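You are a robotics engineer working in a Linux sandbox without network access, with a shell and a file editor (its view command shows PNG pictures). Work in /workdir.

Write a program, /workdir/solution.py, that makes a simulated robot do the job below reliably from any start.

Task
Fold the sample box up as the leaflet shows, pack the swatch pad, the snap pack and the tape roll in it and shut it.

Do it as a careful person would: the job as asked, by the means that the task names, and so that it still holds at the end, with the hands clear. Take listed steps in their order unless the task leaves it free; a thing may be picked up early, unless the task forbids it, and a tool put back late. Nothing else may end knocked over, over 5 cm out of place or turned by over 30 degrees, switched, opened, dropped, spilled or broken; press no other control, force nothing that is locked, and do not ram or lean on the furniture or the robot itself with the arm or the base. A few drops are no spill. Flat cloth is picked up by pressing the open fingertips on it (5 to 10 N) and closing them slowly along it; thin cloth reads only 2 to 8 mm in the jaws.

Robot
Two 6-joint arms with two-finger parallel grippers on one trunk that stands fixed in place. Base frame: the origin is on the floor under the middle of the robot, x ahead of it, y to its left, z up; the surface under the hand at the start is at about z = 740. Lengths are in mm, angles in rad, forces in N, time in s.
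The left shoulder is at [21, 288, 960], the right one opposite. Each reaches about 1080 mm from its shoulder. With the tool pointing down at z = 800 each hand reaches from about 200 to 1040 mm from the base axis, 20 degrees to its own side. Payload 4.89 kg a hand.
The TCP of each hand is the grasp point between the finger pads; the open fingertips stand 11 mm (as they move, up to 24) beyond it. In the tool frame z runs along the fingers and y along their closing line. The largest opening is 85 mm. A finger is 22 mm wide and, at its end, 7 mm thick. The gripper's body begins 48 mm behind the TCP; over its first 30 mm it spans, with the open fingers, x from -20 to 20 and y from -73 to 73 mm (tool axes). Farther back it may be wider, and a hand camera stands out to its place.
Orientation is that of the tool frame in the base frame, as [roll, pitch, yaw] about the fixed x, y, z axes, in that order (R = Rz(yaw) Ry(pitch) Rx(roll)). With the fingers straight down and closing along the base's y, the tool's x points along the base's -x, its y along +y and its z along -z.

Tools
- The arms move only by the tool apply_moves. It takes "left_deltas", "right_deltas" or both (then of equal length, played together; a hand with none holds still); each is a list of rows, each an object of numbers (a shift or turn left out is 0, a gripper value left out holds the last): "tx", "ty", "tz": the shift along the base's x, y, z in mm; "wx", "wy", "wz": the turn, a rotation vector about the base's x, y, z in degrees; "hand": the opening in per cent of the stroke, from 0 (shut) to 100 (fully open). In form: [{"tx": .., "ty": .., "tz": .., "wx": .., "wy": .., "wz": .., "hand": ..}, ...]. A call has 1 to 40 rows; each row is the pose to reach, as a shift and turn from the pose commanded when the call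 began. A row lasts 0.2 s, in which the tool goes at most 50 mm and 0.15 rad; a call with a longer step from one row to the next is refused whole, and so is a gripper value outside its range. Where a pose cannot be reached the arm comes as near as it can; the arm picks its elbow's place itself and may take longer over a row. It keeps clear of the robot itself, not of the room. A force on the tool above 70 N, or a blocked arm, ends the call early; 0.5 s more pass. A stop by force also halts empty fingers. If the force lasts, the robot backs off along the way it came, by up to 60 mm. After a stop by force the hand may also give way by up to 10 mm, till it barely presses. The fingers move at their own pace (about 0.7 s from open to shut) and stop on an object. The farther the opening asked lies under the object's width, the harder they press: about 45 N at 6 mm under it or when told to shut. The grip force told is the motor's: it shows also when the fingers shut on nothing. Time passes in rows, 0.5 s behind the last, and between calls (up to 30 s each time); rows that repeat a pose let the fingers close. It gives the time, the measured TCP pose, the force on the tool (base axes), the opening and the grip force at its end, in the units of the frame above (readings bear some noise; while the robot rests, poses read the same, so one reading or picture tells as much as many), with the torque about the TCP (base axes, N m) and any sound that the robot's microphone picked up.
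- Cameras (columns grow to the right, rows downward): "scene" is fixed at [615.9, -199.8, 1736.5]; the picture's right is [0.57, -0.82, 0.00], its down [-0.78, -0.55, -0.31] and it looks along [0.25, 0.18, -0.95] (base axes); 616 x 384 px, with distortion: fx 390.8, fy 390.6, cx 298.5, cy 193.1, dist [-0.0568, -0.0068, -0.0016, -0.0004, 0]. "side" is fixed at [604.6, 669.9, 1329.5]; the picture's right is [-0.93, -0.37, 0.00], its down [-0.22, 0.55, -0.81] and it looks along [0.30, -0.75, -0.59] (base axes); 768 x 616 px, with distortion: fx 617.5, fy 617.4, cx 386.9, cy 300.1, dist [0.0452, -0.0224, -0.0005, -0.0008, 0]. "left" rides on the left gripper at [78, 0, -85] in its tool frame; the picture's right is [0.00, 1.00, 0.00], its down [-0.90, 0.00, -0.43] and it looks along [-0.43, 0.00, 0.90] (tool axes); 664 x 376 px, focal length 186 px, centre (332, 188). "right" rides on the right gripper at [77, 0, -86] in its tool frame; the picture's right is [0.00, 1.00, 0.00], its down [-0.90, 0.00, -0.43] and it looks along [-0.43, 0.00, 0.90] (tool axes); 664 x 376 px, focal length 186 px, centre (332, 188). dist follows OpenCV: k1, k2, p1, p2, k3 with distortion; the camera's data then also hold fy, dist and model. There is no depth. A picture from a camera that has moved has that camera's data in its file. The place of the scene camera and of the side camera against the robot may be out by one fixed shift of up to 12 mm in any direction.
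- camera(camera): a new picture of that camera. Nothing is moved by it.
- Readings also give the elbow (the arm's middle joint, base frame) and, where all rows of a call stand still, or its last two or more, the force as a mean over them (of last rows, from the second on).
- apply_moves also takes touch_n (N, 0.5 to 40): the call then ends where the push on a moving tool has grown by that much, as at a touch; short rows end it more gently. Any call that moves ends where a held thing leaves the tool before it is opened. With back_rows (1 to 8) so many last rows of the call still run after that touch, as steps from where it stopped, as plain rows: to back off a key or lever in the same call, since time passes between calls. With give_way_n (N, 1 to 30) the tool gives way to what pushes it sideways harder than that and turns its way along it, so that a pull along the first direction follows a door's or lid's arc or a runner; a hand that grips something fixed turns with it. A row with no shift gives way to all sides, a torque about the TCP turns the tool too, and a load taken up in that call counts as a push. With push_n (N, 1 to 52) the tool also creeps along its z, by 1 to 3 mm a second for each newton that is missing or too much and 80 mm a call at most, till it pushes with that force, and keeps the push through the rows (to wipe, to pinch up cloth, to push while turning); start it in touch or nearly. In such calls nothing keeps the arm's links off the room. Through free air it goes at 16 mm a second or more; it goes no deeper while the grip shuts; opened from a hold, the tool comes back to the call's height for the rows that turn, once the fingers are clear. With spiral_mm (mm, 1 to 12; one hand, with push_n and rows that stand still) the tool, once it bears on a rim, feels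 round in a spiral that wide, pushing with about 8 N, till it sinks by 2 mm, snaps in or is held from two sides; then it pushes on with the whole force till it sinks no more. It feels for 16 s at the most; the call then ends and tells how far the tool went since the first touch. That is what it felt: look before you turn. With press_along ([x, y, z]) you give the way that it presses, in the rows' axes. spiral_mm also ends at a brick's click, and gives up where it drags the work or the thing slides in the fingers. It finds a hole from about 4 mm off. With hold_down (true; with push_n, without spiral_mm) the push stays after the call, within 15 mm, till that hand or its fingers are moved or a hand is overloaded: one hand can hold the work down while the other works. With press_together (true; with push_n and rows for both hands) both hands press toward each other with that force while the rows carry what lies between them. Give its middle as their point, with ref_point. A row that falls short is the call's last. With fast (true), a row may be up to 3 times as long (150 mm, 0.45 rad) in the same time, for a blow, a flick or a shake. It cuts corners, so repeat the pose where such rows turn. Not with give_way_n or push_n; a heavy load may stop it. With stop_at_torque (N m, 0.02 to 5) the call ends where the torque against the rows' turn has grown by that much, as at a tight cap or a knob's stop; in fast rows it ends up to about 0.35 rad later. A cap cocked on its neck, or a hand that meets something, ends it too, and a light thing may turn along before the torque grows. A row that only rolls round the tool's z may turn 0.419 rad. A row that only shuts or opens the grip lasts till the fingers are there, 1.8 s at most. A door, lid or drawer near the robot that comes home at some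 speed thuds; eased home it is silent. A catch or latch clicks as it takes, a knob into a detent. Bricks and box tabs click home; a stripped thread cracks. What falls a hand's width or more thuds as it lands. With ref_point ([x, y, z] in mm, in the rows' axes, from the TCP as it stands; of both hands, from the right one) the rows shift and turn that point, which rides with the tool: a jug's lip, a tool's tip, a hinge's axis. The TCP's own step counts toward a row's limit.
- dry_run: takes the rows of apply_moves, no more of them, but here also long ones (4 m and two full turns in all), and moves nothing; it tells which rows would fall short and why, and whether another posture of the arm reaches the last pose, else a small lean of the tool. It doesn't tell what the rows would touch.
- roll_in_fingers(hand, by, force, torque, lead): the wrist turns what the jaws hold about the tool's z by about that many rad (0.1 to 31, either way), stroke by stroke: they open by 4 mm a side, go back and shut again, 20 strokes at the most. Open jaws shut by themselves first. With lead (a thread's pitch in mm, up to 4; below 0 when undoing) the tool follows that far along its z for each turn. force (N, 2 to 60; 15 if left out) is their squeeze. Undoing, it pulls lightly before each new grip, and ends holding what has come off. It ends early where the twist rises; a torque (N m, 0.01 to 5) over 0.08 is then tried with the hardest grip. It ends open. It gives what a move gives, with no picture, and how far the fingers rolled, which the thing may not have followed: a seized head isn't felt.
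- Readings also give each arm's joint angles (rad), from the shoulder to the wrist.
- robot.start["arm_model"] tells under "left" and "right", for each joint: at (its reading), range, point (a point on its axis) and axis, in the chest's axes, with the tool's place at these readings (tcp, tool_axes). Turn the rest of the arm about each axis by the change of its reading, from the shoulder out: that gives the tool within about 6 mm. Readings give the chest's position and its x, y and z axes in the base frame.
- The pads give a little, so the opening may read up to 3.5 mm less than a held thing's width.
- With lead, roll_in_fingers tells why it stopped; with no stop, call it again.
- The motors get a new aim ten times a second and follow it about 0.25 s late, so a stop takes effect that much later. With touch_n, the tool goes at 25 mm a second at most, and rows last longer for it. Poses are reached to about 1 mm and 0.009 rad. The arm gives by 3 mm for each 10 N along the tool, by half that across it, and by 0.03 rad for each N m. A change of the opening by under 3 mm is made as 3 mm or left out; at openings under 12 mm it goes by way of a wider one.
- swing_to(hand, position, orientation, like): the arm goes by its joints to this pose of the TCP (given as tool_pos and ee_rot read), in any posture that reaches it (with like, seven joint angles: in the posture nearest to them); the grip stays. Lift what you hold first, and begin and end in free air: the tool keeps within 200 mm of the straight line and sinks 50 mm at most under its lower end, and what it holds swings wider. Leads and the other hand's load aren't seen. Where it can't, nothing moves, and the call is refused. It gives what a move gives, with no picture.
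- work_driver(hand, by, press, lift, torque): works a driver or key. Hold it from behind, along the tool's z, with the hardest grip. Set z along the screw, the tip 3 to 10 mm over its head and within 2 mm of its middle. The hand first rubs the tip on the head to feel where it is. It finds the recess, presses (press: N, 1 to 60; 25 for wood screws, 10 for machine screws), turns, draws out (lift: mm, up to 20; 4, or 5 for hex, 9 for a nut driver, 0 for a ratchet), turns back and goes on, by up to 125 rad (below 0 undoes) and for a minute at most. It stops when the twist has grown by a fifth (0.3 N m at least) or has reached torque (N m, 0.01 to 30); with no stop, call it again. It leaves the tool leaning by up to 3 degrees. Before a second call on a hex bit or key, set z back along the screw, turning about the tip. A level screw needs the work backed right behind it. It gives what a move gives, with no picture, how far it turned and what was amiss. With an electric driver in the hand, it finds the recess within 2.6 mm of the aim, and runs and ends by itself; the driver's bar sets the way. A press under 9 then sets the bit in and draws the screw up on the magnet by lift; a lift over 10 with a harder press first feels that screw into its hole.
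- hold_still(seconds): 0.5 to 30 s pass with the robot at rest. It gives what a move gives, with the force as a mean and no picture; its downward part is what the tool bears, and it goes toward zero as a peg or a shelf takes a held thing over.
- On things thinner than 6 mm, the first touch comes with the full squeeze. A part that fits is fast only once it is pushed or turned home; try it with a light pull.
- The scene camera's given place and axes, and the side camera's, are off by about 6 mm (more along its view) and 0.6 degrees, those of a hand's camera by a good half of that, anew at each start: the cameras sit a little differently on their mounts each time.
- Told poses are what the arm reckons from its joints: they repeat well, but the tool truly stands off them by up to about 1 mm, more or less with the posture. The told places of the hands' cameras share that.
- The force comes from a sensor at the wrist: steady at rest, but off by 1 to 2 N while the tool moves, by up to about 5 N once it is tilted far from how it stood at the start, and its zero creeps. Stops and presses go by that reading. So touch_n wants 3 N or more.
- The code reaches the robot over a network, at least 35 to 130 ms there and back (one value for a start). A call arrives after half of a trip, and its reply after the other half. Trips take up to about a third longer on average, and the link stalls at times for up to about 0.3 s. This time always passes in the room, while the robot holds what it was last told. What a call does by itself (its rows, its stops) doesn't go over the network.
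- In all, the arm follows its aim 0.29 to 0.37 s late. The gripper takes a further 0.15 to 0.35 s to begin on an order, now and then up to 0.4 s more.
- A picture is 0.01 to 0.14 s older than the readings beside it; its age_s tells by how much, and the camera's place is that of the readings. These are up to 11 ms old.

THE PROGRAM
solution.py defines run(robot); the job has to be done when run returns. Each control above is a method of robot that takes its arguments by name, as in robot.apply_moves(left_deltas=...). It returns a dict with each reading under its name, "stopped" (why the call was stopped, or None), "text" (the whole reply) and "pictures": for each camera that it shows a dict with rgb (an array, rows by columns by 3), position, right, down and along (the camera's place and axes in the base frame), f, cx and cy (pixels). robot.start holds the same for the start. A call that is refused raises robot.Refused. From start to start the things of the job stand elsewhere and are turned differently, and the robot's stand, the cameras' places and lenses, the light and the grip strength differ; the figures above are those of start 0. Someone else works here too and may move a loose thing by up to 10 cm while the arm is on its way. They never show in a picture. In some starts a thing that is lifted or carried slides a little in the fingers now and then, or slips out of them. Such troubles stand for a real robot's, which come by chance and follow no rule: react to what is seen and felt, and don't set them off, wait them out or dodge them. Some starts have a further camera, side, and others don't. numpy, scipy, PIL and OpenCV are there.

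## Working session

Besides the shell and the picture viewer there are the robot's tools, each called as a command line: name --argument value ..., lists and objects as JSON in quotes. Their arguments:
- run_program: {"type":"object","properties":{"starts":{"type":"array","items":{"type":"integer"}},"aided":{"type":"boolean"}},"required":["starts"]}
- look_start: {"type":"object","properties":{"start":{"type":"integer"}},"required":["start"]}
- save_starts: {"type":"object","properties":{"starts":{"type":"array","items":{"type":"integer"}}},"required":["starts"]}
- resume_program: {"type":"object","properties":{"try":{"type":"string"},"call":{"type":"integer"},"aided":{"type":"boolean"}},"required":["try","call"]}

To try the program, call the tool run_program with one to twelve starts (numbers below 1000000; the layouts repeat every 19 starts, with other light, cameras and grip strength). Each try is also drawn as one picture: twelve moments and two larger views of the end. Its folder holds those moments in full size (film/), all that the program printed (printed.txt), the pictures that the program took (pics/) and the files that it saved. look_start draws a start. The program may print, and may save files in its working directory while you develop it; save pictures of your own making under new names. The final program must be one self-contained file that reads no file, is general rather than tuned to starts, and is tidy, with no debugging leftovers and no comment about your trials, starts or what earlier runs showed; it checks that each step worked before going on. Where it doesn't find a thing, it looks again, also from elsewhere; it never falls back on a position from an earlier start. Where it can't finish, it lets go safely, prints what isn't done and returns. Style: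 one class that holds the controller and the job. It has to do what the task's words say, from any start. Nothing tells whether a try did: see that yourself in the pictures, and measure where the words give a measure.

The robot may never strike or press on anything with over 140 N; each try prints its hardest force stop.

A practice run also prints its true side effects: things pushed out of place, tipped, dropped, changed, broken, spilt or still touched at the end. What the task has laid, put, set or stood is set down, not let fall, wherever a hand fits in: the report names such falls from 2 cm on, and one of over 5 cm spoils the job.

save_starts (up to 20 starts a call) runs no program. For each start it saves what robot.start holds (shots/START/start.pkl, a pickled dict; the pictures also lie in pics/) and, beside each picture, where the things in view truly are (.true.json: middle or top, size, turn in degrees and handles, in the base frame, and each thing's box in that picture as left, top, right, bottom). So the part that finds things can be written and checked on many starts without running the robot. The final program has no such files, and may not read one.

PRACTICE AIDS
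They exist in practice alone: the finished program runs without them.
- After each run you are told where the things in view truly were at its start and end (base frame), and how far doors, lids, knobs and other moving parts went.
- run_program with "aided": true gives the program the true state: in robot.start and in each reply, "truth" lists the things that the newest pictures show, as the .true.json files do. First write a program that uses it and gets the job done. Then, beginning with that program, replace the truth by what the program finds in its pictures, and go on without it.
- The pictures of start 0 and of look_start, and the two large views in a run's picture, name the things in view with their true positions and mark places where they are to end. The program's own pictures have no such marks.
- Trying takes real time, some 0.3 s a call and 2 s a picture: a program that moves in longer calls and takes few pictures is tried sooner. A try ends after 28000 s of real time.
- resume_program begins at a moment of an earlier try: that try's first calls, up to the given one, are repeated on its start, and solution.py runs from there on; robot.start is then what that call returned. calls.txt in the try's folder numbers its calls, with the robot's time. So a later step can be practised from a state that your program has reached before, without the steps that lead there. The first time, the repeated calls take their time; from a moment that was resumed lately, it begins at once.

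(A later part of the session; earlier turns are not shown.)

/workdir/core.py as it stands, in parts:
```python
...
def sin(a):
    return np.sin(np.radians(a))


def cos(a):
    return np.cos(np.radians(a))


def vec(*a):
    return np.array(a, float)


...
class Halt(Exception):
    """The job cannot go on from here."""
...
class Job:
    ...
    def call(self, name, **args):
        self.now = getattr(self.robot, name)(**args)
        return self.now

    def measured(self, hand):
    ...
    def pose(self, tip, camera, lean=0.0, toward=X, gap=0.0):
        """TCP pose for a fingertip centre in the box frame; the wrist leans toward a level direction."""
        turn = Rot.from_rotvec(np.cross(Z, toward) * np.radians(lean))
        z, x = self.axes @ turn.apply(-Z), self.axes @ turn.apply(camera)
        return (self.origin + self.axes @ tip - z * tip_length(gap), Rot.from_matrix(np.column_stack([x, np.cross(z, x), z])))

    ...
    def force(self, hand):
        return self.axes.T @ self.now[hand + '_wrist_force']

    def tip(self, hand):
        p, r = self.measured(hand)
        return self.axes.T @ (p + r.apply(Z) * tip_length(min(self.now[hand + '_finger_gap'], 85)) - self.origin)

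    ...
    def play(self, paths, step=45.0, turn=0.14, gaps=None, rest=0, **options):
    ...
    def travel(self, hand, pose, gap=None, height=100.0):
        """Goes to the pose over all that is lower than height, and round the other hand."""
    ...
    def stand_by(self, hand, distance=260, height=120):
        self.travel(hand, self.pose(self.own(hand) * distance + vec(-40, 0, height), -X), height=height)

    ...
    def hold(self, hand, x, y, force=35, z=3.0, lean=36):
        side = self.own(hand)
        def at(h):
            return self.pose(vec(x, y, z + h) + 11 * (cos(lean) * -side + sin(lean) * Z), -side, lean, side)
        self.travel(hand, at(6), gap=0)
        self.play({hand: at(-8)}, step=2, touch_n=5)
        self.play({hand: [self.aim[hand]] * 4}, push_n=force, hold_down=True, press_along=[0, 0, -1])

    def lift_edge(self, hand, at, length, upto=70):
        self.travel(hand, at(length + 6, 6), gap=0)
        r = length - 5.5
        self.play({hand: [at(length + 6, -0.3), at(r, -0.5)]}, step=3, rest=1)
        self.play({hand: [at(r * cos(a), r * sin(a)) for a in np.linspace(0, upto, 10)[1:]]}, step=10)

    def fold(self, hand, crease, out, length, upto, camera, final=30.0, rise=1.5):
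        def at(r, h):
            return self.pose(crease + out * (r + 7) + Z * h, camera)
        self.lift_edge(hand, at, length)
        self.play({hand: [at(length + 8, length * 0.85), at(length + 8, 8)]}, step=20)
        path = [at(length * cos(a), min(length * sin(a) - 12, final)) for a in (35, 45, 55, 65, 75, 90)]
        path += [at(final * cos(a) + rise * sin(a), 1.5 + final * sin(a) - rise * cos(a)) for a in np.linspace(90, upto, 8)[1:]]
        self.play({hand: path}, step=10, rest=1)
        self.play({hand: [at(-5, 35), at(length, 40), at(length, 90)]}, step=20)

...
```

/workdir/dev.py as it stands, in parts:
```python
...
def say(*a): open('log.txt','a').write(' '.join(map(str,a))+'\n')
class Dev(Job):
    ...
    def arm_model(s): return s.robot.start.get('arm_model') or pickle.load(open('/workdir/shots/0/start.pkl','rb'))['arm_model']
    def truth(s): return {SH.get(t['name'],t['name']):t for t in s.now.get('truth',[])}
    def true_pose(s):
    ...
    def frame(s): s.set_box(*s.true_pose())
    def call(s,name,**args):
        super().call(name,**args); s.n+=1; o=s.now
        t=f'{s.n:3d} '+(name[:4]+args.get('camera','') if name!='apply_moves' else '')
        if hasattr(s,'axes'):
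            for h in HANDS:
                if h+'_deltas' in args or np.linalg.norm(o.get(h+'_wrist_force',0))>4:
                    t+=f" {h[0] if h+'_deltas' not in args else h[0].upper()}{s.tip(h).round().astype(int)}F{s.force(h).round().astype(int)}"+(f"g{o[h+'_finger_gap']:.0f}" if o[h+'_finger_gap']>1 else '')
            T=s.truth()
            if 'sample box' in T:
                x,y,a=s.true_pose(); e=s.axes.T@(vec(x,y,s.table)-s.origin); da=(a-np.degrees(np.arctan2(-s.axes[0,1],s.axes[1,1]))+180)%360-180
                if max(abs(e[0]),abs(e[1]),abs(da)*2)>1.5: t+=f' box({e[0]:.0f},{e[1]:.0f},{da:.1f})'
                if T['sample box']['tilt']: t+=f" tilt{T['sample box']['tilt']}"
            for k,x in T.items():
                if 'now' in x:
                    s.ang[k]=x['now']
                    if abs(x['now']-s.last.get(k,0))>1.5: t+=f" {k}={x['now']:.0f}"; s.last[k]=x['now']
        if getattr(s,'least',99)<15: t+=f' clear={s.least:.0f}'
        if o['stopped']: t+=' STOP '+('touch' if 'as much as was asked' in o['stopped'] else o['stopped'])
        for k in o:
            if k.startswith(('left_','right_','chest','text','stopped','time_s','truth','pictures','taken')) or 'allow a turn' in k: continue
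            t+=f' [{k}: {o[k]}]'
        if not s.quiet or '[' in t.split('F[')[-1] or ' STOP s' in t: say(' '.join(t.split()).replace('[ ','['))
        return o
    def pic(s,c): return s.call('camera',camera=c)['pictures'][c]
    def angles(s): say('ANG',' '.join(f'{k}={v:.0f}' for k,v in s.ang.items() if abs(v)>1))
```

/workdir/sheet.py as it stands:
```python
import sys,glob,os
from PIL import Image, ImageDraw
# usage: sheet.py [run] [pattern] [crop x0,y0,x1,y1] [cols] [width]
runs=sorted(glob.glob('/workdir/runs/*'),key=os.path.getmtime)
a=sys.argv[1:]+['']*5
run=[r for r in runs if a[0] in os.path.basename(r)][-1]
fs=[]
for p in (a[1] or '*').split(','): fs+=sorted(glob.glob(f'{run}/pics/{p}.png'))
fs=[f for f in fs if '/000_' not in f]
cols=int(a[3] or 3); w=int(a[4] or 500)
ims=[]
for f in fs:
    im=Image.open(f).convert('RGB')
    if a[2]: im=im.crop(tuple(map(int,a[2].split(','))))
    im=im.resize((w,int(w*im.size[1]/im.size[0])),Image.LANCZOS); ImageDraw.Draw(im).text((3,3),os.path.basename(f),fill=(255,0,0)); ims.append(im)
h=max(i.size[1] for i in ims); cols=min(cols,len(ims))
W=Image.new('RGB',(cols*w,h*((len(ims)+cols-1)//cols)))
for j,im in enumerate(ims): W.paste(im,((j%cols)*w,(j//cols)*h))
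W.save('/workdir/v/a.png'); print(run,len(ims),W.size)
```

resume_program --try "012_start5" --call 46 --aided true

```text
start 5: the program crashed; ended at 114 s after 14 calls; force stops 0; side effects: trim box is still touched; picture: runs/013_start5/film.png
truly, at the start (base frame, mm): sample box middle [711.0, -153.0, 741.0], turned 1.0 degrees; swatch pad middle [892.0, 331.0, 749.0], turned 13.0 degrees; sample box inside top [710.0, -151.0, 743.0], turned 1.0 degrees; snap pack middle [946.0, -335.0, 749.0], turned -39.0 degrees; tape roll middle [912.0, -209.0, 750.0], turned 45.0 degrees; sample box inner wall middle [713.0, -317.0, 741.0], turned to -0.0 degrees (shut 90.0, open 0.0); sample box left front ear middle [600.0, -262.0, 741.0], turned to -0.0 degrees (shut 90.0, open 0.0); sample box wall top middle [712.0, -289.0, 741.0], turned to -0.0 degrees (shut 90.0, open 0.0); sample box front wall middle [712.0, -260.0, 741.0], turned to -0.0 degrees (shut 90.0, open 0.0); sample box lid flap middle [706.0, 154.0, 741.0], turned to 0.0 degrees (shut 90.0, open 0.0); sample box lid middle [707.0, 57.0, 741.0], turned to 0.0 degrees (shut 90.0, open 0.0); sample box left lid wing middle [606.0, 58.0, 741.0], turned to 0.0 degrees (shut 90.0, open 0.0); sample box left side middle [598.0, -154.0, 741.0], turned to 0.0 degrees (shut 90.0, open 0.0); sample box right front ear middle [824.0, -258.0, 741.0], turned to -0.0 degrees (shut 90.0, open 0.0); sample box right lid wing middle [809.0, 61.0, 741.0], turned to 0.0 degrees (shut 90.0, open 0.0); sample box back wall middle [709.0, -45.0, 741.0], turned to -0.0 degrees (shut 90.0, open 0.0)
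truly, at the end (base frame, mm): sample box middle [714.0, -152.0, 741.0], turned 0.0 degrees; swatch pad middle [892.0, 331.0, 749.0], turned 13.0 degrees; sample box inside top [714.0, -150.0, 743.0], turned 0.0 degrees; snap pack middle [946.0, -335.0, 749.0], turned -39.0 degrees; tape roll middle [912.0, -209.0, 750.0], turned 45.0 degrees; sample box back wall middle [714.0, -44.0, 742.0], turned to 0.0 degrees (shut 90.0, open 0.0); sample box inner wall middle [714.0, -316.0, 743.0], turned to 0.6 degrees (shut 90.0, open 0.0); sample box wall top middle [714.0, -288.0, 742.0], turned to 0.6 degrees (shut 90.0, open 0.0); sample box front wall middle [714.0, -259.0, 742.0], turned to 0.6 degrees (shut 90.0, open 0.0); sample box right front ear middle [782.0, -235.0, 775.0], turned to 80.3 degrees (shut 90.0, open 0.0); sample box right back ear middle [810.0, -45.0, 765.0], turned to -1.1 degrees (shut 90.0, open 0.0); sample box left back ear middle [618.0, -45.0, 765.0], turned to -1.1 degrees (shut 90.0, open 0.0); sample box left front ear middle [646.0, -234.0, 776.0], turned to 81.5 degrees (shut 90.0, open 0.0); sample box right side middle [809.0, -152.0, 766.0], turned to 69.7 degrees (shut 90.0, open 0.0); sample box left side middle [618.0, -152.0, 766.0], turned to 69.5 degrees (shut 90.0, open 0.0); sample box lid middle [714.0, 58.0, 742.0], turned to -0.0 degrees (shut 90.0, open 0.0)
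truly, parts that move: sample box inner wall turns from 90 (shut) to 0 (open) degrees: -0 at the start, -0 to 0.6 on the way, 0.6 at the end; sample box left front ear turns from 90 (shut) to 0 (open) degrees: -0 at the start, -2.7 to 155.5 on the way, 81.5 at the end; sample box wall top turns from 90 (shut) to 0 (open) degrees: -0 at the start, -0 to 0.6 on the way, 0.6 at the end; sample box front wall turns from 90 (shut) to 0 (open) degrees: -0 at the start, -0 to 0.6 on the way, 0.6 at the end; sample box lid flap turns from 90 (shut) to 0 (open) degrees: 0 at the start, 0 to 0 on the way, 0 at the end; sample box lid turns from 90 (shut) to 0 (open) degrees: 0 at the start, 0 to 0 on the way, -0 at the end; sample box left lid wing turns from 90 (shut) to 0 (open) degrees: 0 at the start, 0 to 0 on the way, 0 at the end; sample box left side turns from 90 (shut) to 0 (open) degrees: 0 at the start, 0 to 135.9 on the way, 69.5 at the end
Traceback (most recent call last):
  File "solution.py", line 12, in run
    d.play({F:[at(47*cos(a),47*sin(a)-(a-70)*.5) for a in (76,82,88,95)]},step=10,rest=1)
    ~~~~~~^^^^^^^^^^^^^^^^^^^^^^^^^^^^^^^^^^^^^^^^^^^^^^^^^^^^^^^^^^^^^^^^^^^^^^^^^^^^^^^
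  File "/workdir/core.py", line 164, in play
    objection = self.objection(rows, gaps)
  File "/workdir/core.py", line 143, in objection
    q = {h: np.array(self.now[h + '_joint angles'])[self.arms[h].used] for h in HANDS}
                     ~~~~~~~~^^^^^^^^^^^^^^^^^^^^^
KeyError: 'left_joint angles'
```

```bash
cd /workdir && ./L; python3 sheet.py "" "*left" "" 2 600
```

```text
/workdir/runs/013_start5
ANG Ls=70 Lfe=82 Rbe=-1 Lbe=-1 Rs=70 Rfe=80
9 l[1 46 9]F[-3 1 25] R[122 -40 100]F[0 0 0]
10 l[1 46 9]F[-3 2 25] R[0 -199 101]F[0 0 0]
11 l[1 46 9]F[-3 1 26] R[-1 -199 6]F[0 0 0]
12 l[1 47 9]F[-3 3 26] R[0 -192 0]F[-1 -12 1]
13 l[1 47 9]F[-3 3 25] R[-1 -156 44]F[0 0 0]
14 cameside
    objection = self.objection(rows, gaps)
  File "/workdir/core.py", line 143, in objection
    q = {h: np.array(self.now[h + '_joint angles'])[self.arms[h].used] for h in HANDS}
                     ~~~~~~~~^^^^^^^^^^^^^^^^^^^^^
KeyError: 'left_joint angles'Traceback (most recent call last):
  File "/workdir/sheet.py", line 16, in <module>
    h=max(i.size[1] for i in ims); cols=min(cols,len(ims))
ValueError: max() iterable argument is empty
```

```bash
cd /workdir && python3 - <<'E'
s=open('core.py').read()
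s=s.replace("""        self.now = getattr(self.robot, name)(**args)
        return self.now
""","""        reply = getattr(self.robot, name)(**args)
        if name != 'camera':
            self.now = reply
        return reply
""")
open('core.py','w').write(s)
s=open('dev.py').read()
s=s.replace("super().call(name,**args); s.n+=1; o=s.now","o=s.reply=super().call(name,**args); s.n+=1")
s=s.replace("s.now.get('truth',[])","s.reply.get('truth',[])").replace("s.n=0;","s.reply=robot.start; s.n=0;")
open('dev.py','w').write(s)
E
cat > solution.py <<'E'
import sys; sys.path.insert(0,'/workdir')
from dev import *
def run(robot):
    d=Dev(robot); d.frame(); F,B=d.front,d.back
    def at(r,h): return d.pose(vec(0,-134-r-7,h),-X)
    d.travel(F,at(58,6),height=50)
    d.play({F:at(58,-8)},step=1.5,touch_n=4)
    d.play({F:at(47,-.5)},step=3,rest=1)
    for a in (2,4,7,10,15,20,25,30,40,50,60,70):
        d.play({F:at(47*cos(a),47*sin(a))},step=3)
E
```

```text
(no output)
```

resume_program --try "013_start5" --call 57 --aided true

```text
start 5: the program ran to its end; ended at 129 s after 17 calls; force stops 0; side effects: trim box is still touched; trim box inner is still touched; picture: runs/014_start5/film.png
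truly, at the start (base frame, mm): sample box middle [711.0, -153.0, 741.0], turned 1.0 degrees; swatch pad middle [892.0, 331.0, 749.0], turned 13.0 degrees; sample box inside top [710.0, -151.0, 743.0], turned 1.0 degrees; snap pack middle [946.0, -335.0, 749.0], turned -39.0 degrees; tape roll middle [912.0, -209.0, 750.0], turned 45.0 degrees; sample box inner wall middle [713.0, -317.0, 741.0], turned to -0.0 degrees (shut 90.0, open 0.0); sample box left front ear middle [600.0, -262.0, 741.0], turned to -0.0 degrees (shut 90.0, open 0.0); sample box wall top middle [712.0, -289.0, 741.0], turned to -0.0 degrees (shut 90.0, open 0.0); sample box front wall middle [712.0, -260.0, 741.0], turned to -0.0 degrees (shut 90.0, open 0.0); sample box lid flap middle [706.0, 154.0, 741.0], turned to 0.0 degrees (shut 90.0, open 0.0); sample box lid middle [707.0, 57.0, 741.0], turned to 0.0 degrees (shut 90.0, open 0.0); sample box left lid wing middle [606.0, 58.0, 741.0], turned to 0.0 degrees (shut 90.0, open 0.0); sample box left side middle [598.0, -154.0, 741.0], turned to 0.0 degrees (shut 90.0, open 0.0); sample box right front ear middle [824.0, -258.0, 741.0], turned to -0.0 degrees (shut 90.0, open 0.0); sample box right lid wing middle [809.0, 61.0, 741.0], turned to 0.0 degrees (shut 90.0, open 0.0); sample box back wall middle [709.0, -45.0, 741.0], turned to -0.0 degrees (shut 90.0, open 0.0)
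truly, at the end (base frame, mm): sample box middle [714.0, -151.0, 741.0], turned 0.0 degrees; swatch pad middle [892.0, 331.0, 749.0], turned 13.0 degrees; sample box inside top [714.0, -149.0, 743.0], turned 0.0 degrees; snap pack middle [946.0, -335.0, 749.0], turned -39.0 degrees; tape roll middle [912.0, -209.0, 750.0], turned 45.0 degrees; sample box inner wall middle [714.0, -299.0, 769.0], turned to 19.3 degrees (shut 90.0, open 0.0); sample box back wall middle [714.0, -43.0, 742.0], turned to 0.0 degrees (shut 90.0, open 0.0); sample box wall top middle [714.0, -286.0, 744.0], turned to 45.6 degrees (shut 90.0, open 0.0); sample box front wall middle [714.0, -258.0, 741.0], turned to -0.0 degrees (shut 90.0, open 0.0); sample box right back ear middle [810.0, -44.0, 765.0], turned to -1.1 degrees (shut 90.0, open 0.0); sample box left back ear middle [618.0, -44.0, 765.0], turned to -1.1 degrees (shut 90.0, open 0.0); sample box right front ear middle [783.0, -234.0, 775.0], turned to 80.3 degrees (shut 90.0, open 0.0); sample box left front ear middle [646.0, -233.0, 776.0], turned to 81.5 degrees (shut 90.0, open 0.0); sample box right side middle [810.0, -150.0, 766.0], turned to 69.6 degrees (shut 90.0, open 0.0); sample box left side middle [619.0, -151.0, 766.0], turned to 69.5 degrees (shut 90.0, open 0.0); sample box lid middle [714.0, 59.0, 742.0], turned to -0.0 degrees (shut 90.0, open 0.0)
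truly, parts that move: sample box inner wall turns from 90 (shut) to 0 (open) degrees: -0 at the start, -0 to 19.3 on the way, 19.3 at the end; sample box left front ear turns from 90 (shut) to 0 (open) degrees: -0 at the start, -0 to 81.5 on the way, 81.5 at the end; sample box wall top turns from 90 (shut) to 0 (open) degrees: -0 at the start, -0 to 45.6 on the way, 45.6 at the end; sample box front wall turns from 90 (shut) to 0 (open) degrees: -0 at the start, -0 to 3 on the way, -0 at the end; sample box lid flap turns from 90 (shut) to 0 (open) degrees: 0 at the start, 0 to 0 on the way, 0 at the end; sample box lid turns from 90 (shut) to 0 (open) degrees: 0 at the start, 0 to 0 on the way, -0 at the end; sample box left lid wing turns from 90 (shut) to 0 (open) degrees: 0 at the start, 0 to 0 on the way, 0 at the end; sample box left side turns from 90 (shut) to 0 (open) degrees: 0 at the start, 0 to 92 on the way, 69.5 at the end
```

```bash
cd /workdir && ./L; tail -3 runs/013_start5/calls.txt
```

```text
/workdir/runs/014_start5
1 l[0 46 9]F[-3 1 25] R[0 -200 50]F[0 0 -1] Rs=70 Ls=70 Rfe=80 Lfe=82
2 l[1 46 9]F[-3 2 26] R[1 -199 50]F[0 0 0]
3 l[0 46 9]F[-3 2 26] R[0 -199 6]F[0 0 0]
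4 l[1 46 9]F[-3 1 25] R[0 -199 0]F[1 0 2] STOP touch
5 l[1 46 9]F[-3 2 25] R[1 -193 0]F[0 -11 1]
6 l[1 47 9]F[-3 4 25] R[0 -192 1]F[0 -11 0]
7 l[1 47 9]F[-3 5 25] R[1 -192 3]F[1 -9 0]
8 l[1 47 9]F[-3 4 25] R[1 -192 6]F[-1 -10 0] IW=2 WT=2
9 l[1 47 9]F[-3 5 25] R[1 -191 9]F[0 -11 0]
10 l[1 47 9]F[-3 5 25] R[1 -190 12]F[0 -10 1] IW=5 WT=5 FW=2
11 l[1 47 9]F[-3 6 25] R[1 -189 16]F[-1 -10 1]
12 l[1 47 9]F[-3 6 26] R[1 -188 21]F[0 -10 2] box(0,2,0.0) IW=8 WT=9
13 l[1 48 9]F[-3 6 25] R[1 -187 25]F[1 -10 2] box(0,2,0.0) IW=11 WT=11
14 l[1 48 9]F[-3 6 25] R[1 -182 31]F[1 -11 3] box(0,2,0.0) IW=15 WT=18
15 l[1 48 9]F[-3 6 25] R[1 -175 38]F[0 -10 5] box(0,2,0.0) IW=17 WT=29 FW=-0
16 l[1 48 9]F[-2 6 25] R[1 -169 44]F[-2 -10 7] box(0,2,0.1) WT=37
17 l[1 48 9]F[-2 6 25] R[1 -161 49]F[-2 -9 11] box(0,2,0.1) IW=19 WT=46
58 111.8 s apply_moves
59 114.3 s apply_moves
60 114.4 s camera
```

```bash
cd /workdir && python3 - <<'E'
s=open('core.py').read()
a=s.index("    def lift_edge"); b=s.index("        self.play({hand: [at(length + 8, length * 0.85)")
s=s[:a]+'''    def lift_edge(self, hand, crease, out, length, camera, upto=70):
        """Peels a flat panel off the table by friction on its edge; returns the crease's place as felt."""
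        def at(r, h):
            return self.pose(crease + out * (r + 7) + Z * h, camera)
        self.travel(hand, at(length + 8, 6), gap=0)
        for _ in range(4):
            self.play({hand: at(length + 8, -4)}, step=1.5, touch_n=4)
            floor = self.tip(hand)[2]
            if self.play({hand: at(length - 12, floor)}, step=1.5, touch_n=4):
                raise Halt('a panel is not where it should be')
            crease = crease + out * ((self.tip(hand) - crease) @ out - 7 - length)
            r = length - 5.5
            self.play({hand: [at(r, floor)] * 2 + [at(r * cos(a), floor + r * sin(a)) for a in (1, 3, 6, 9, 13, 18, 24)]}, step=5)
            if self.force(hand) @ out > 4:
                self.play({hand: [at(r * cos(a), r * sin(a)) for a in np.linspace(30, upto, 8)]}, step=10)
                return crease
            self.play({hand: [at(length + 8, 20), at(length + 8, 6)]}, step=10)
        raise Halt('a panel does not come off the table')

    def fold(self, hand, crease, out, length, upto, camera, final=30.0, rise=1.5):
        crease = self.lift_edge(hand, crease, out, length, camera)
        def at(r, h):
            return self.pose(crease + out * (r + 7) + Z * h, camera)
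'''+s[b:]
open('core.py','w').write(s)
E
cat > solution.py <<'E'
import sys; sys.path.insert(0,'/workdir')
from dev import *
def run(robot):
    d=Dev(robot); d.frame(); F,B=d.front,d.back
    def at(r,h): return d.pose(vec(0,-134-r-7,h),-X)
    L=52.5
    d.play({F: [at(L + 8, L * 0.85), at(L + 8, 8)]}, step=20)
    for a in (35, 55, 75, 90): d.play({F:at(L * cos(a), min(L * sin(a) - 12, 30))},step=10)
    for a in (110,130,150,170,180):
        d.play({F:[at(30*cos(a)+4*sin(a),4.5+30*sin(a)-4*cos(a))]},step=10,rest=1)
    d.pic(B)
    d.play({F:[at(-5,40),at(30,40),at(30,6)]},step=15)
    d.pic(B)
    def at(r,h): return d.pose(vec(0,-81.5-r-7,h),-X)
    d.lift_edge(F,vec(0,-81.5,0),-Y,56,-X,upto=90)
    d.pic(B)
    d.play({F:[at(50,50),at(60,90)]},step=15)
    d.pic(B); d.angles()
E
```

```text
(no output)
```

resume_program --try "014_start5" --call 74 --aided true

```text
start 5: the program crashed; ended at 148 s after 16 calls; force stops 1, the hardest at 79 N; side effects: trim box is still touched; trim box inner is still touched; picture: runs/015_start5/film.png
truly, at the start (base frame, mm): sample box middle [711.0, -153.0, 741.0], turned 1.0 degrees; swatch pad middle [892.0, 331.0, 749.0], turned 13.0 degrees; sample box inside top [710.0, -151.0, 743.0], turned 1.0 degrees; snap pack middle [946.0, -335.0, 749.0], turned -39.0 degrees; tape roll middle [912.0, -209.0, 750.0], turned 45.0 degrees; sample box inner wall middle [713.0, -317.0, 741.0], turned to -0.0 degrees (shut 90.0, open 0.0); sample box left front ear middle [600.0, -262.0, 741.0], turned to -0.0 degrees (shut 90.0, open 0.0); sample box wall top middle [712.0, -289.0, 741.0], turned to -0.0 degrees (shut 90.0, open 0.0); sample box front wall middle [712.0, -260.0, 741.0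], turned to -0.0 degrees (shut 90.0, open 0.0); sample box lid flap middle [706.0, 154.0, 741.0], turned to 0.0 degrees (shut 90.0, open 0.0); sample box lid middle [707.0, 57.0, 741.0], turned to 0.0 degrees (shut 90.0, open 0.0); sample box left lid wing middle [606.0, 58.0, 741.0], turned to 0.0 degrees (shut 90.0, open 0.0); sample box left side middle [598.0, -154.0, 741.0], turned to 0.0 degrees (shut 90.0, open 0.0); sample box right front ear middle [824.0, -258.0, 741.0], turned to -0.0 degrees (shut 90.0, open 0.0); sample box right lid wing middle [809.0, 61.0, 741.0], turned to 0.0 degrees (shut 90.0, open 0.0); sample box back wall middle [709.0, -45.0, 741.0], turned to -0.0 degrees (shut 90.0, open 0.0)
truly, at the end (base frame, mm): sample box middle [715.0, -151.0, 741.0], turned 0.0 degrees; swatch pad middle [892.0, 331.0, 749.0], turned 13.0 degrees; sample box inside top [715.0, -149.0, 743.0], turned 0.0 degrees; snap pack middle [946.0, -335.0, 749.0], turned -39.0 degrees; tape roll middle [912.0, -209.0, 750.0], turned 45.0 degrees; sample box inner wall middle [715.0, -284.0, 773.0], turned to 6.8 degrees (shut 90.0, open 0.0); sample box wall top middle [715.0, -283.0, 745.0], turned to 84.0 degrees (shut 90.0, open 0.0); sample box back wall middle [714.0, -43.0, 741.0], turned to 0.0 degrees (shut 90.0, open 0.0); sample box front wall middle [715.0, -258.0, 741.0], turned to -0.0 degrees (shut 90.0, open 0.0); sample box right front ear middle [784.0, -233.0, 776.0], turned to 80.4 degrees (shut 90.0, open 0.0); sample box left front ear middle [646.0, -233.0, 776.0], turned to 81.5 degrees (shut 90.0, open 0.0); sample box right back ear middle [811.0, -43.0, 765.0], turned to -1.1 degrees (shut 90.0, open 0.0); sample box left back ear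 middle [618.0, -44.0, 765.0], turned to -1.1 degrees (shut 90.0, open 0.0); sample box right side middle [811.0, -150.0, 765.0], turned to 68.7 degrees (shut 90.0, open 0.0); sample box left side middle [619.0, -151.0, 765.0], turned to 68.6 degrees (shut 90.0, open 0.0); sample box lid middle [714.0, 59.0, 741.0], turned to -0.0 degrees (shut 90.0, open 0.0)
truly, parts that move: sample box inner wall turns from 90 (shut) to 0 (open) degrees: -0 at the start, -0 to 19.3 on the way, 6.8 at the end; sample box left front ear turns from 90 (shut) to 0 (open) degrees: -0 at the start, -0 to 101.6 on the way, 81.5 at the end; sample box wall top turns from 90 (shut) to 0 (open) degrees: -0 at the start, -0 to 156.7 on the way, 84 at the end; sample box front wall turns from 90 (shut) to 0 (open) degrees: -0 at the start, -0 to 7.8 on the way, -0 at the end; sample box lid flap turns from 90 (shut) to 0 (open) degrees: 0 at the start, 0 to 0 on the way, 0 at the end; sample box lid turns from 90 (shut) to 0 (open) degrees: 0 at the start, 0 to 0 on the way, -0 at the end; sample box left lid wing turns from 90 (shut) to 0 (open) degrees: 0 at the start, 0 to 0 on the way, 0 at the end; sample box left side turns from 90 (shut) to 0 (open) degrees: 0 at the start, 0 to 69.5 on the way, 68.6 at the end
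Traceback (most recent call last):
  File "solution.py", line 15, in run
    d.lift_edge(F,vec(0,-81.5,0),-Y,56,-X,upto=90)
    ~~~~~~~~~~~^^^^^^^^^^^^^^^^^^^^^^^^^^^^^^^^^^^
  File "/workdir/core.py", line 230, in lift_edge
    self.travel(hand, at(length + 8, 6), gap=0)
    ~~~~~~~~~~~^^^^^^^^^^^^^^^^^^^^^^^^^^^^^^^^
  File "/workdir/core.py", line 207, in travel
    self.play({hand: pose})
    ~~~~~~~~~^^^^^^^^^^^^^^
  File "/workdir/core.py", line 180, in play
    raise Halt('a move ended early')
core.Halt: a move ended early
```

```bash
cd /workdir && ./L | sed 's/ l\[[^]]*\]F\[[^]]*\]//'
```

```text
/workdir/runs/015_start5
1 R[-1 -198 3]F[0 0 0] IW=5 WT=18 Rs=70 Ls=70 Rfe=80 Lfe=82
2 R[1 -182 15]F[1 -5 2] IW=14 WT=36
3 R[0 -169 27]F[1 -4 3] IW=17 WT=47 FW=3
4 R[0 -152 28]F[-1 -4 5] WT=68 FW=-0
5 R[0 -139 26]F[-1 -3 2] WT=86
6 R[0 -132 30]F[2 -4 1] IW=16 WT=93 FW=7
7 R[0 -123 27]F[1 -4 1] WT=111
8 R[0 -115 20]F[1 -4 2] IW=14 WT=132 FW=2 Lfe=87 Rfe=87
9 R[0 -109 11]F[1 -2 3] FW=-0 WT=152 Lfe=98 Rfe=98
10 R[0 -108 9]F[-1 -2 8] WT=157 Lfe=102 Rfe=102
11 cameleft
12 R[-1 -168 2]F[0 0 1] IW=7 WT=85 Lfe=82 Rfe=80
13 cameleft
14 R[-1 -167 96]F[1 0 0]
15 R[0 -149 95]F[0 0 0]
16 R[0 -149 18]F[-1 -1 5] STOP stopped in row 3 (right hand): the force on the tool passed its limit at 79 N (the readings are from after the stop); the commanded pose is now the measured one [stops so far: 1, the hardest at 79 N]
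    self.play({hand: pose})
    ~~~~~~~~~^^^^^^^^^^^^^^
  File "/workdir/core.py", line 180, in play
    raise Halt('a move ended early')
core.Halt: a move ended early
```

```bash
cd /workdir && python3 - <<'E'
s=open('core.py').read()
s=s.replace('''        def at(r, h):
            return self.pose(crease + out * (r + 7) + Z * h, camera)
        self.travel(hand, at(length + 8, 6), gap=0)
''','''        half = 11 if abs(camera @ out) > 0.5 else 7
        def at(r, h):
            return self.pose(crease + out * (r + half) + Z * h, camera)
        self.travel(hand, at(length + 25, 6), gap=0)
        self.play({hand: at(length + 8, 6)}, step=10)
''').replace("@ out - 7 - length)","@ out - half - length)")
open('core.py','w').write(s)
E
cat > solution.py <<'E'
import sys; sys.path.insert(0,'/workdir')
from dev import *
def run(robot):
    d=Dev(robot); d.frame(); F,B=d.front,d.back
    def at(r,h): return d.pose(vec(0,-81.5-r-11,h),-Y)
    c=d.lift_edge(F,vec(0,-81.5,0),-Y,52.6,-Y,upto=70); say(c)
    L=52.6
    d.play({F: [at(L + 8, L * 0.85), at(L + 8, 8)]}, step=20)
    for a in (35, 55, 75, 88, 100): d.play({F:at(L * cos(a), min(L * sin(a) - 12, 38))},step=10)
    d.pic(B)
    d.play({F:[at(50,40),at(60,90)]},step=15)
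    d.pic(B); d.angles()
E
```

```text
(no output)
```

resume_program --try "015_start5" --call 86 --aided true

```text
start 5: the program ran to its end; ended at 171 s after 17 calls; force stops 0; side effects: trim box is still touched; picture: runs/016_start5/film.png
truly, at the start (base frame, mm): sample box middle [711.0, -153.0, 741.0], turned 1.0 degrees; swatch pad middle [892.0, 331.0, 749.0], turned 13.0 degrees; sample box inside top [710.0, -151.0, 743.0], turned 1.0 degrees; snap pack middle [946.0, -335.0, 749.0], turned -39.0 degrees; tape roll middle [912.0, -209.0, 750.0], turned 45.0 degrees; sample box inner wall middle [713.0, -317.0, 741.0], turned to -0.0 degrees (shut 90.0, open 0.0); sample box left front ear middle [600.0, -262.0, 741.0], turned to -0.0 degrees (shut 90.0, open 0.0); sample box wall top middle [712.0, -289.0, 741.0], turned to -0.0 degrees (shut 90.0, open 0.0); sample box front wall middle [712.0, -260.0, 741.0], turned to -0.0 degrees (shut 90.0, open 0.0); sample box lid flap middle [706.0, 154.0, 741.0], turned to 0.0 degrees (shut 90.0, open 0.0); sample box lid middle [707.0, 57.0, 741.0], turned to 0.0 degrees (shut 90.0, open 0.0); sample box left lid wing middle [606.0, 58.0, 741.0], turned to 0.0 degrees (shut 90.0, open 0.0); sample box left side middle [598.0, -154.0, 741.0], turned to 0.0 degrees (shut 90.0, open 0.0); sample box right front ear middle [824.0, -258.0, 741.0], turned to -0.0 degrees (shut 90.0, open 0.0); sample box right lid wing middle [809.0, 61.0, 741.0], turned to 0.0 degrees (shut 90.0, open 0.0); sample box back wall middle [709.0, -45.0, 741.0], turned to -0.0 degrees (shut 90.0, open 0.0)
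truly, at the end (base frame, mm): sample box middle [715.0, -151.0, 741.0], turned 0.0 degrees; swatch pad middle [892.0, 331.0, 749.0], turned 13.0 degrees; sample box inside top [715.0, -149.0, 743.0], turned 0.0 degrees; snap pack middle [946.0, -335.0, 749.0], turned -39.0 degrees; tape roll middle [912.0, -209.0, 750.0], turned 45.0 degrees; sample box back wall middle [714.0, -43.0, 741.0], turned to 0.0 degrees (shut 90.0, open 0.0); sample box inner wall middle [715.0, -250.0, 808.0], turned to 4.5 degrees (shut 90.0, open 0.0); sample box wall top middle [715.0, -264.0, 783.0], turned to 66.7 degrees (shut 90.0, open 0.0); sample box right back ear middle [811.0, -43.0, 765.0], turned to -1.1 degrees (shut 90.0, open 0.0); sample box left back ear middle [618.0, -44.0, 765.0], turned to -1.1 degrees (shut 90.0, open 0.0); sample box front wall middle [715.0, -249.0, 761.0], turned to 49.2 degrees (shut 90.0, open 0.0); sample box right side middle [811.0, -150.0, 765.0], turned to 67.9 degrees (shut 90.0, open 0.0); sample box left side middle [619.0, -151.0, 765.0], turned to 67.9 degrees (shut 90.0, open 0.0); sample box right front ear middle [785.0, -233.0, 776.0], turned to 80.4 degrees (shut 90.0, open 0.0); sample box left front ear middle [646.0, -233.0, 776.0], turned to 81.6 degrees (shut 90.0, open 0.0); sample box lid middle [714.0, 59.0, 742.0], turned to -0.0 degrees (shut 90.0, open 0.0)
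truly, parts that move: sample box inner wall turns from 90 (shut) to 0 (open) degrees: -0 at the start, -0 to 19.3 on the way, 4.5 at the end; sample box left front ear turns from 90 (shut) to 0 (open) degrees: -0 at the start, -0 to 132.3 on the way, 81.6 at the end; sample box wall top turns from 90 (shut) to 0 (open) degrees: -0 at the start, -0 to 156.7 on the way, 66.7 at the end; sample box front wall turns from 90 (shut) to 0 (open) degrees: -0 at the start, -0 to 100.4 on the way, 49.2 at the end; sample box lid flap turns from 90 (shut) to 0 (open) degrees: 0 at the start, 0 to 0 on the way, 0 at the end; sample box lid turns from 90 (shut) to 0 (open) degrees: 0 at the start, 0 to 0 on the way, -0 at the end; sample box left lid wing turns from 90 (shut) to 0 (open) degrees: 0 at the start, 0 to 0 on the way, 0 at the end; sample box left side turns from 90 (shut) to 0 (open) degrees: 0 at the start, 0 to 69.9 on the way, 67.9 at the end
```

```bash
cd /workdir && ./L | sed 's/ l\[[^]]*\]F\[[^]]*\]//'; python3 sheet.py "" "*left" "130,0,530,200" 2 600
```

```text
/workdir/runs/016_start5
1 R[-2 -167 100]F[0 0 -1] IW=7 Rs=69 Ls=69 WT=84 Lfe=82 Rfe=80
2 R[0 -169 100]F[1 0 0]
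3 R[1 -169 6]F[0 0 0]
4 R[0 -153 6]F[0 0 0]
5 R[0 -153 0]F[1 1 2] STOP touch
6 R[0 -146 0]F[0 1 2] WT=88 STOP touch
7 R[1 -141 19]F[-1 -11 1] WT=91 FW=21
8 R[1 -113 47]F[-2 -7 9] WT=73 FW=67 Rfe=90 Lfe=90
[  0.  -82.3   0. ]
9 R[0 -153 8]F[0 0 1] FW=31 Rfe=80 Lfe=82
10 R[0 -136 19]F[1 -2 0] FW=32
11 R[0 -123 31]F[0 -2 0] FW=54
12 R[0 -108 38]F[1 -4 2] WT=69 FW=74 Rfe=96 Lfe=96
13 R[0 -95 39]F[-1 -4 1] WT=60 FW=89 IW=5 Rfe=112 Lfe=112
14 R[0 -87 39]F[-1 -9 1] WT=54 FW=100 Rfe=131 Lfe=130 Rs=70
15 cameleft Rfe=133 Lfe=132
16 R[-1 -153 90]F[0 0 0] WT=67 FW=49 Rs=68 Rfe=80 Lfe=82
17 cameleft
ANG IW=4 Rbe=-1 Lbe=-1 Rs=68 Ls=68 WT=67 FW=49 Lfe=82 Rfe=80
/workdir/runs/016_start5 2 (1200, 300)
```

View /workdir/v/a.png

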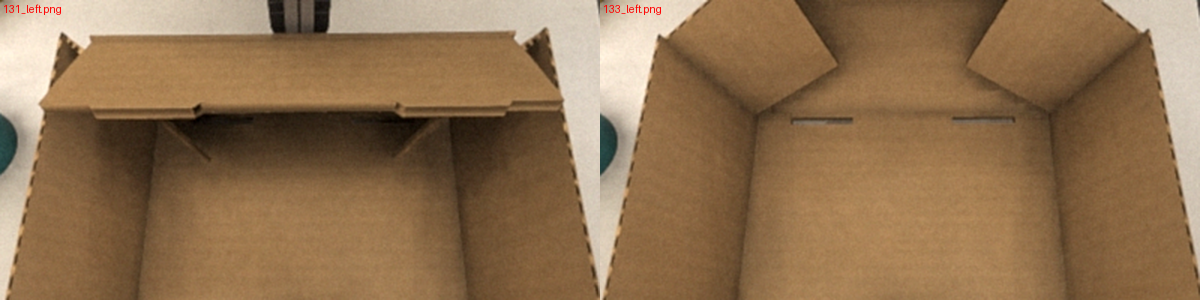

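```bash
cd /workdir && cat > solution.py <<'E'
import sys; sys.path.insert(0,'/workdir')
from dev import *
def run(robot):
    d=Dev(robot); d.frame(); F,B=d.front,d.back
    def at(y,z,lean,g): return d.pose(vec(0,y+g/2*cos(lean),z+g/2*sin(lean)),-X,lean,-Y,g)
    d.travel(F,at(-150,30,45,85),gap=85,height=130)
    d.play({F:[at(-118,24,45,85),at(-100,33,45,85),at(-84,38,45,85)]},step=10)
    for g in (70,55,40): d.play({F:at(-84,38,45,g)},gaps={F:g},step=3)
    for l in (30,15,0): d.play({F:at(-83,38,l,40)},turn=.07)
    d.pic(B)
    for z in (28,20,14): d.play({F:at(-83,z,0,40)},step=4)
    d.pic(B)
    for g in (30,22,16,12): d.play({F:at(-83,14,0,g)},gaps={F:g},step=2)
    d.pic(B)
    d.play({F:at(-78,14,0,0)},gaps={F:0},step=2,rest=3)
    d.pic(B)
    d.play({},gaps={F:40}); d.pic(B); d.angles()
E
```

```text
(no output)
```

resume_program --try "016_start5" --call 102 --aided true

```text
start 5: the program ran to its end; ended at 212 s after 24 calls; force stops 0; side effects: trim box is still touched; trim box front is still touched; trim box inner is still touched; picture: runs/017_start5/film.png
truly, at the start (base frame, mm): sample box middle [711.0, -153.0, 741.0], turned 1.0 degrees; swatch pad middle [892.0, 331.0, 749.0], turned 13.0 degrees; sample box inside top [710.0, -151.0, 743.0], turned 1.0 degrees; snap pack middle [946.0, -335.0, 749.0], turned -39.0 degrees; tape roll middle [912.0, -209.0, 750.0], turned 45.0 degrees; sample box inner wall middle [713.0, -317.0, 741.0], turned to -0.0 degrees (shut 90.0, open 0.0); sample box left front ear middle [600.0, -262.0, 741.0], turned to -0.0 degrees (shut 90.0, open 0.0); sample box wall top middle [712.0, -289.0, 741.0], turned to -0.0 degrees (shut 90.0, open 0.0); sample box front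 wall middle [712.0, -260.0, 741.0], turned to -0.0 degrees (shut 90.0, open 0.0); sample box lid flap middle [706.0, 154.0, 741.0], turned to 0.0 degrees (shut 90.0, open 0.0); sample box lid middle [707.0, 57.0, 741.0], turned to 0.0 degrees (shut 90.0, open 0.0); sample box left lid wing middle [606.0, 58.0, 741.0], turned to 0.0 degrees (shut 90.0, open 0.0); sample box left side middle [598.0, -154.0, 741.0], turned to 0.0 degrees (shut 90.0, open 0.0); sample box right front ear middle [824.0, -258.0, 741.0], turned to -0.0 degrees (shut 90.0, open 0.0); sample box right lid wing middle [809.0, 61.0, 741.0], turned to 0.0 degrees (shut 90.0, open 0.0); sample box back wall middle [709.0, -45.0, 741.0], turned to -0.0 degrees (shut 90.0, open 0.0)
truly, at the end (base frame, mm): sample box middle [715.0, -151.0, 741.0], turned 0.0 degrees; swatch pad middle [892.0, 331.0, 749.0], turned 13.0 degrees; sample box inside top [715.0, -149.0, 743.0], turned 0.0 degrees; snap pack middle [946.0, -335.0, 749.0], turned -39.0 degrees; tape roll middle [912.0, -209.0, 750.0], turned 45.0 degrees; sample box wall top middle [715.0, -239.0, 792.0], turned to 92.5 degrees (shut 90.0, open 0.0); sample box inner wall middle [715.0, -211.0, 793.0], turned to 7.7 degrees (shut 90.0, open 0.0); sample box front wall middle [715.0, -238.0, 767.0], turned to 78.6 degrees (shut 90.0, open 0.0); sample box back wall middle [714.0, -44.0, 741.0], turned to 0.0 degrees (shut 90.0, open 0.0); sample box right front ear middle [777.0, -215.0, 768.0], turned to 118.3 degrees (shut 90.0, open 0.0); sample box left front ear middle [654.0, -215.0, 768.0], turned to 118.8 degrees (shut 90.0, open 0.0); sample box right back ear middle [802.0, -44.0, 767.0], turned to -1.1 degrees (shut 90.0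, open 0.0); sample box left back ear middle [627.0, -45.0, 767.0], turned to -1.1 degrees (shut 90.0, open 0.0); sample box right side middle [802.0, -151.0, 767.0], turned to 88.2 degrees (shut 90.0, open 0.0); sample box left side middle [628.0, -151.0, 767.0], turned to 88.2 degrees (shut 90.0, open 0.0); sample box lid middle [714.0, 58.0, 741.0], turned to -0.0 degrees (shut 90.0, open 0.0)
truly, parts that move: sample box inner wall turns from 90 (shut) to 0 (open) degrees: -0 at the start, -0 to 9.6 on the way, 7.7 at the end; sample box left front ear turns from 90 (shut) to 0 (open) degrees: -0 at the start, -0 to 132.3 on the way, 118.8 at the end; sample box wall top turns from 90 (shut) to 0 (open) degrees: -0 at the start, -0 to 92.5 on the way, 92.5 at the end; sample box front wall turns from 90 (shut) to 0 (open) degrees: -0 at the start, -0 to 100.4 on the way, 78.6 at the end; sample box lid flap turns from 90 (shut) to 0 (open) degrees: 0 at the start, 0 to 0 on the way, 0 at the end; sample box lid turns from 90 (shut) to 0 (open) degrees: 0 at the start, 0 to 0 on the way, -0 at the end; sample box left lid wing turns from 90 (shut) to 0 (open) degrees: 0 at the start, 0 to 0 on the way, 0 at the end; sample box left side turns from 90 (shut) to 0 (open) degrees: 0 at the start, 0 to 88.2 on the way, 88.2 at the end
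```

```bash
cd /workdir && ./L | sed 's/ l\[[^]]*\]F\[[^]]*\]//'; python3 sheet.py "" "*left" "130,0,530,200" 3 500
```

```text
/workdir/runs/017_start5
1 R[-1 -152 130]F[0 0 0] IW=4 Rs=68 Ls=68 WT=67 FW=49 Rfe=80 Lfe=82
2 R[1 -120 147]F[0 -1 0]g85
3 R[0 -120 61]F[0 -1 1]g85
4 R[1 -55 68]F[-1 -4 -2]g85 WT=61 FW=84 Rfe=106 Lfe=106
5 R[1 -60 64]F[0 -3 2]g71 WT=58
6 R[0 -65 58]F[0 -2 2]g55 FW=86
7 R[1 -70 53]F[1 -2 2]g38 WT=63 Rfe=111 Lfe=111 Rs=70 Ls=70
8 R[1 -66 51]F[0 -1 6]g42 WT=67 FW=93 Rfe=124 Lfe=125 Rs=76 Ls=75
9 R[1 -64 52]F[-5 -2 18]g43 IW=8 FW=96 Rfe=132 Lfe=132 Rs=80 Ls=80
10 R[1 -63 42]F[1 -3 8]g43 WT=76 IW=6 FW=93 Rs=83 Ls=83
11 cameleft
12 R[1 -65 33]F[2 -4 9]g46
13 R[1 -65 27]F[0 -5 12]g47
14 R[1 -65 25]F[-3 -5 21]g48 WT=74 IW=9
15 cameleft
16 R[1 -67 24]F[-2 1 17]g46 WT=79 FW=89 Rfe=128 Lfe=129 Rs=85 Ls=85
17 R[2 -70 24]F[-1 3 15]g46 WT=82 FW=86 Rfe=126 Lfe=126
18 R[1 -73 23]F[-1 3 13]g46 WT=86 FW=82 Rfe=122 Lfe=122 Rs=86 Ls=86
19 R[1 -76 23]F[-1 1 11]g46 WT=90 FW=79 Rfe=119 Lfe=119
20 cameleft
21 R[1 -77 23]F[-1 1 11]g46 Rs=88 Ls=88
22 cameleft
23 R[1 -78 24]F[-2 -2 4]g45 WT=92
24 cameleft
ANG IW=8 Rbe=-1 Lbe=-1 Rs=88 Ls=88 WT=92 FW=79 Rfe=118 Lfe=119
/workdir/runs/017_start5 5 (1500, 500)
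```

View /workdir/v/a.png

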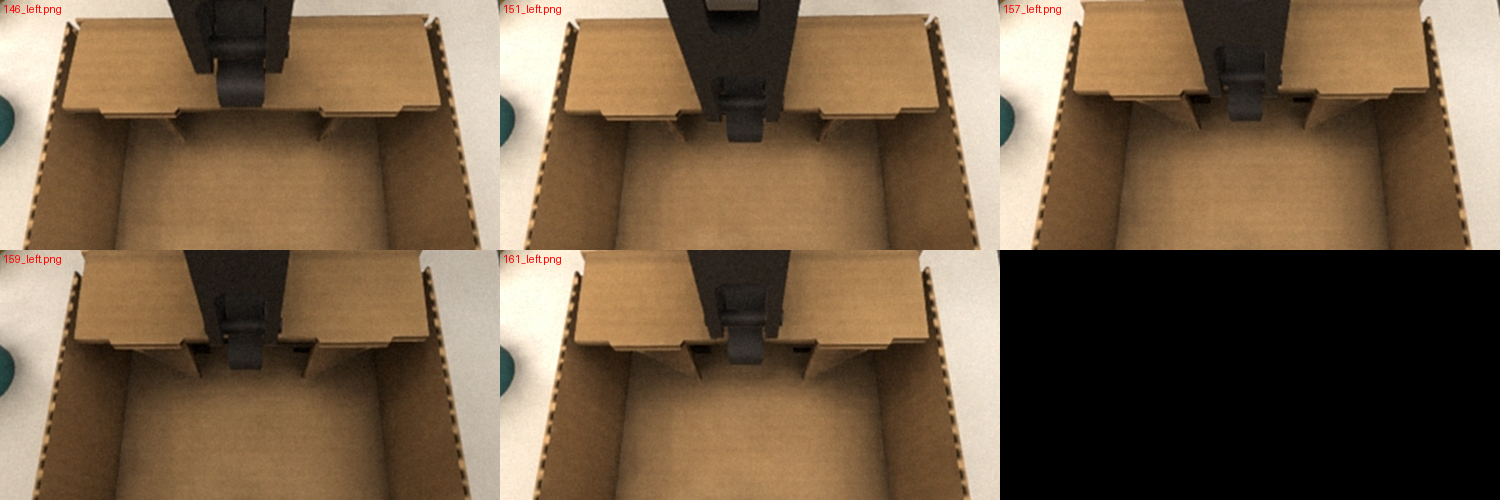

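```bash
cd /workdir
grep -h -E "[LR]s=1[2-7][0-9]" runs/00[4-9]*/log.txt | cut -c1-170 | head; cat > solution.py <<'E'
import sys; sys.path.insert(0,'/workdir')
from dev import *
def run(robot):
    d=Dev(robot); d.frame(); F,B=d.front,d.back
    d.quiet=True
    d.stand_by(F); sx=-1
    d.hold(B,-sx*50,0)
    c=d.lift_edge(F,vec(sx*86.5,0,0),X*sx,50,-Y)
    def at(r, h): return d.pose(c + X*sx * (r + 7) + Z * h -Y*10, -Y)
    d.play({F: [at(58, 42), at(58, 8)]}, step=20)
    d.play({F:[at(50 * cos(a), min(50 * sin(a) - 12, 36)) for a in (35, 45, 55, 65, 75, 90)]},step=10)
    d.quiet=False
    for a in (110,130,140,150,160,170,180,190):
        d.play({F:at(36*cos(min(a,160))+1.5*sin(a),1.5+36*sin(a)-1.5*cos(a))},step=5)
    d.play({F: [at(-5, 40), at(50, 40), at(50, 90)]}, step=20)
E
```

```text
 19 fold       l[59.1  5.6  8.2] F[ 3.2  1.4 35.3] g0 r[-78.8   0.2  24.1] F[-5.5  0.5  0.5] g0 box[0 0 1] 1 Ls=125
 22 fold       l[59.   5.5  8.2] F[ 3.2  1.2 35.2] g0 r[-66.8   0.6  24.7] F[-8.3  0.   2.3] g0 box[0 0 1] 1 Ls=138 Lbe=-7 Lfe=-7
 25 fold       l[59.4  5.5  8.3] F[ 5.2  0.8 34.1] g0 r[-64.4   0.6  20.7] F[-14.1  -1.1   6. ] g0 box[0 0 1] 1 Ls=144 Lbe=-21 Lfe=-21
```

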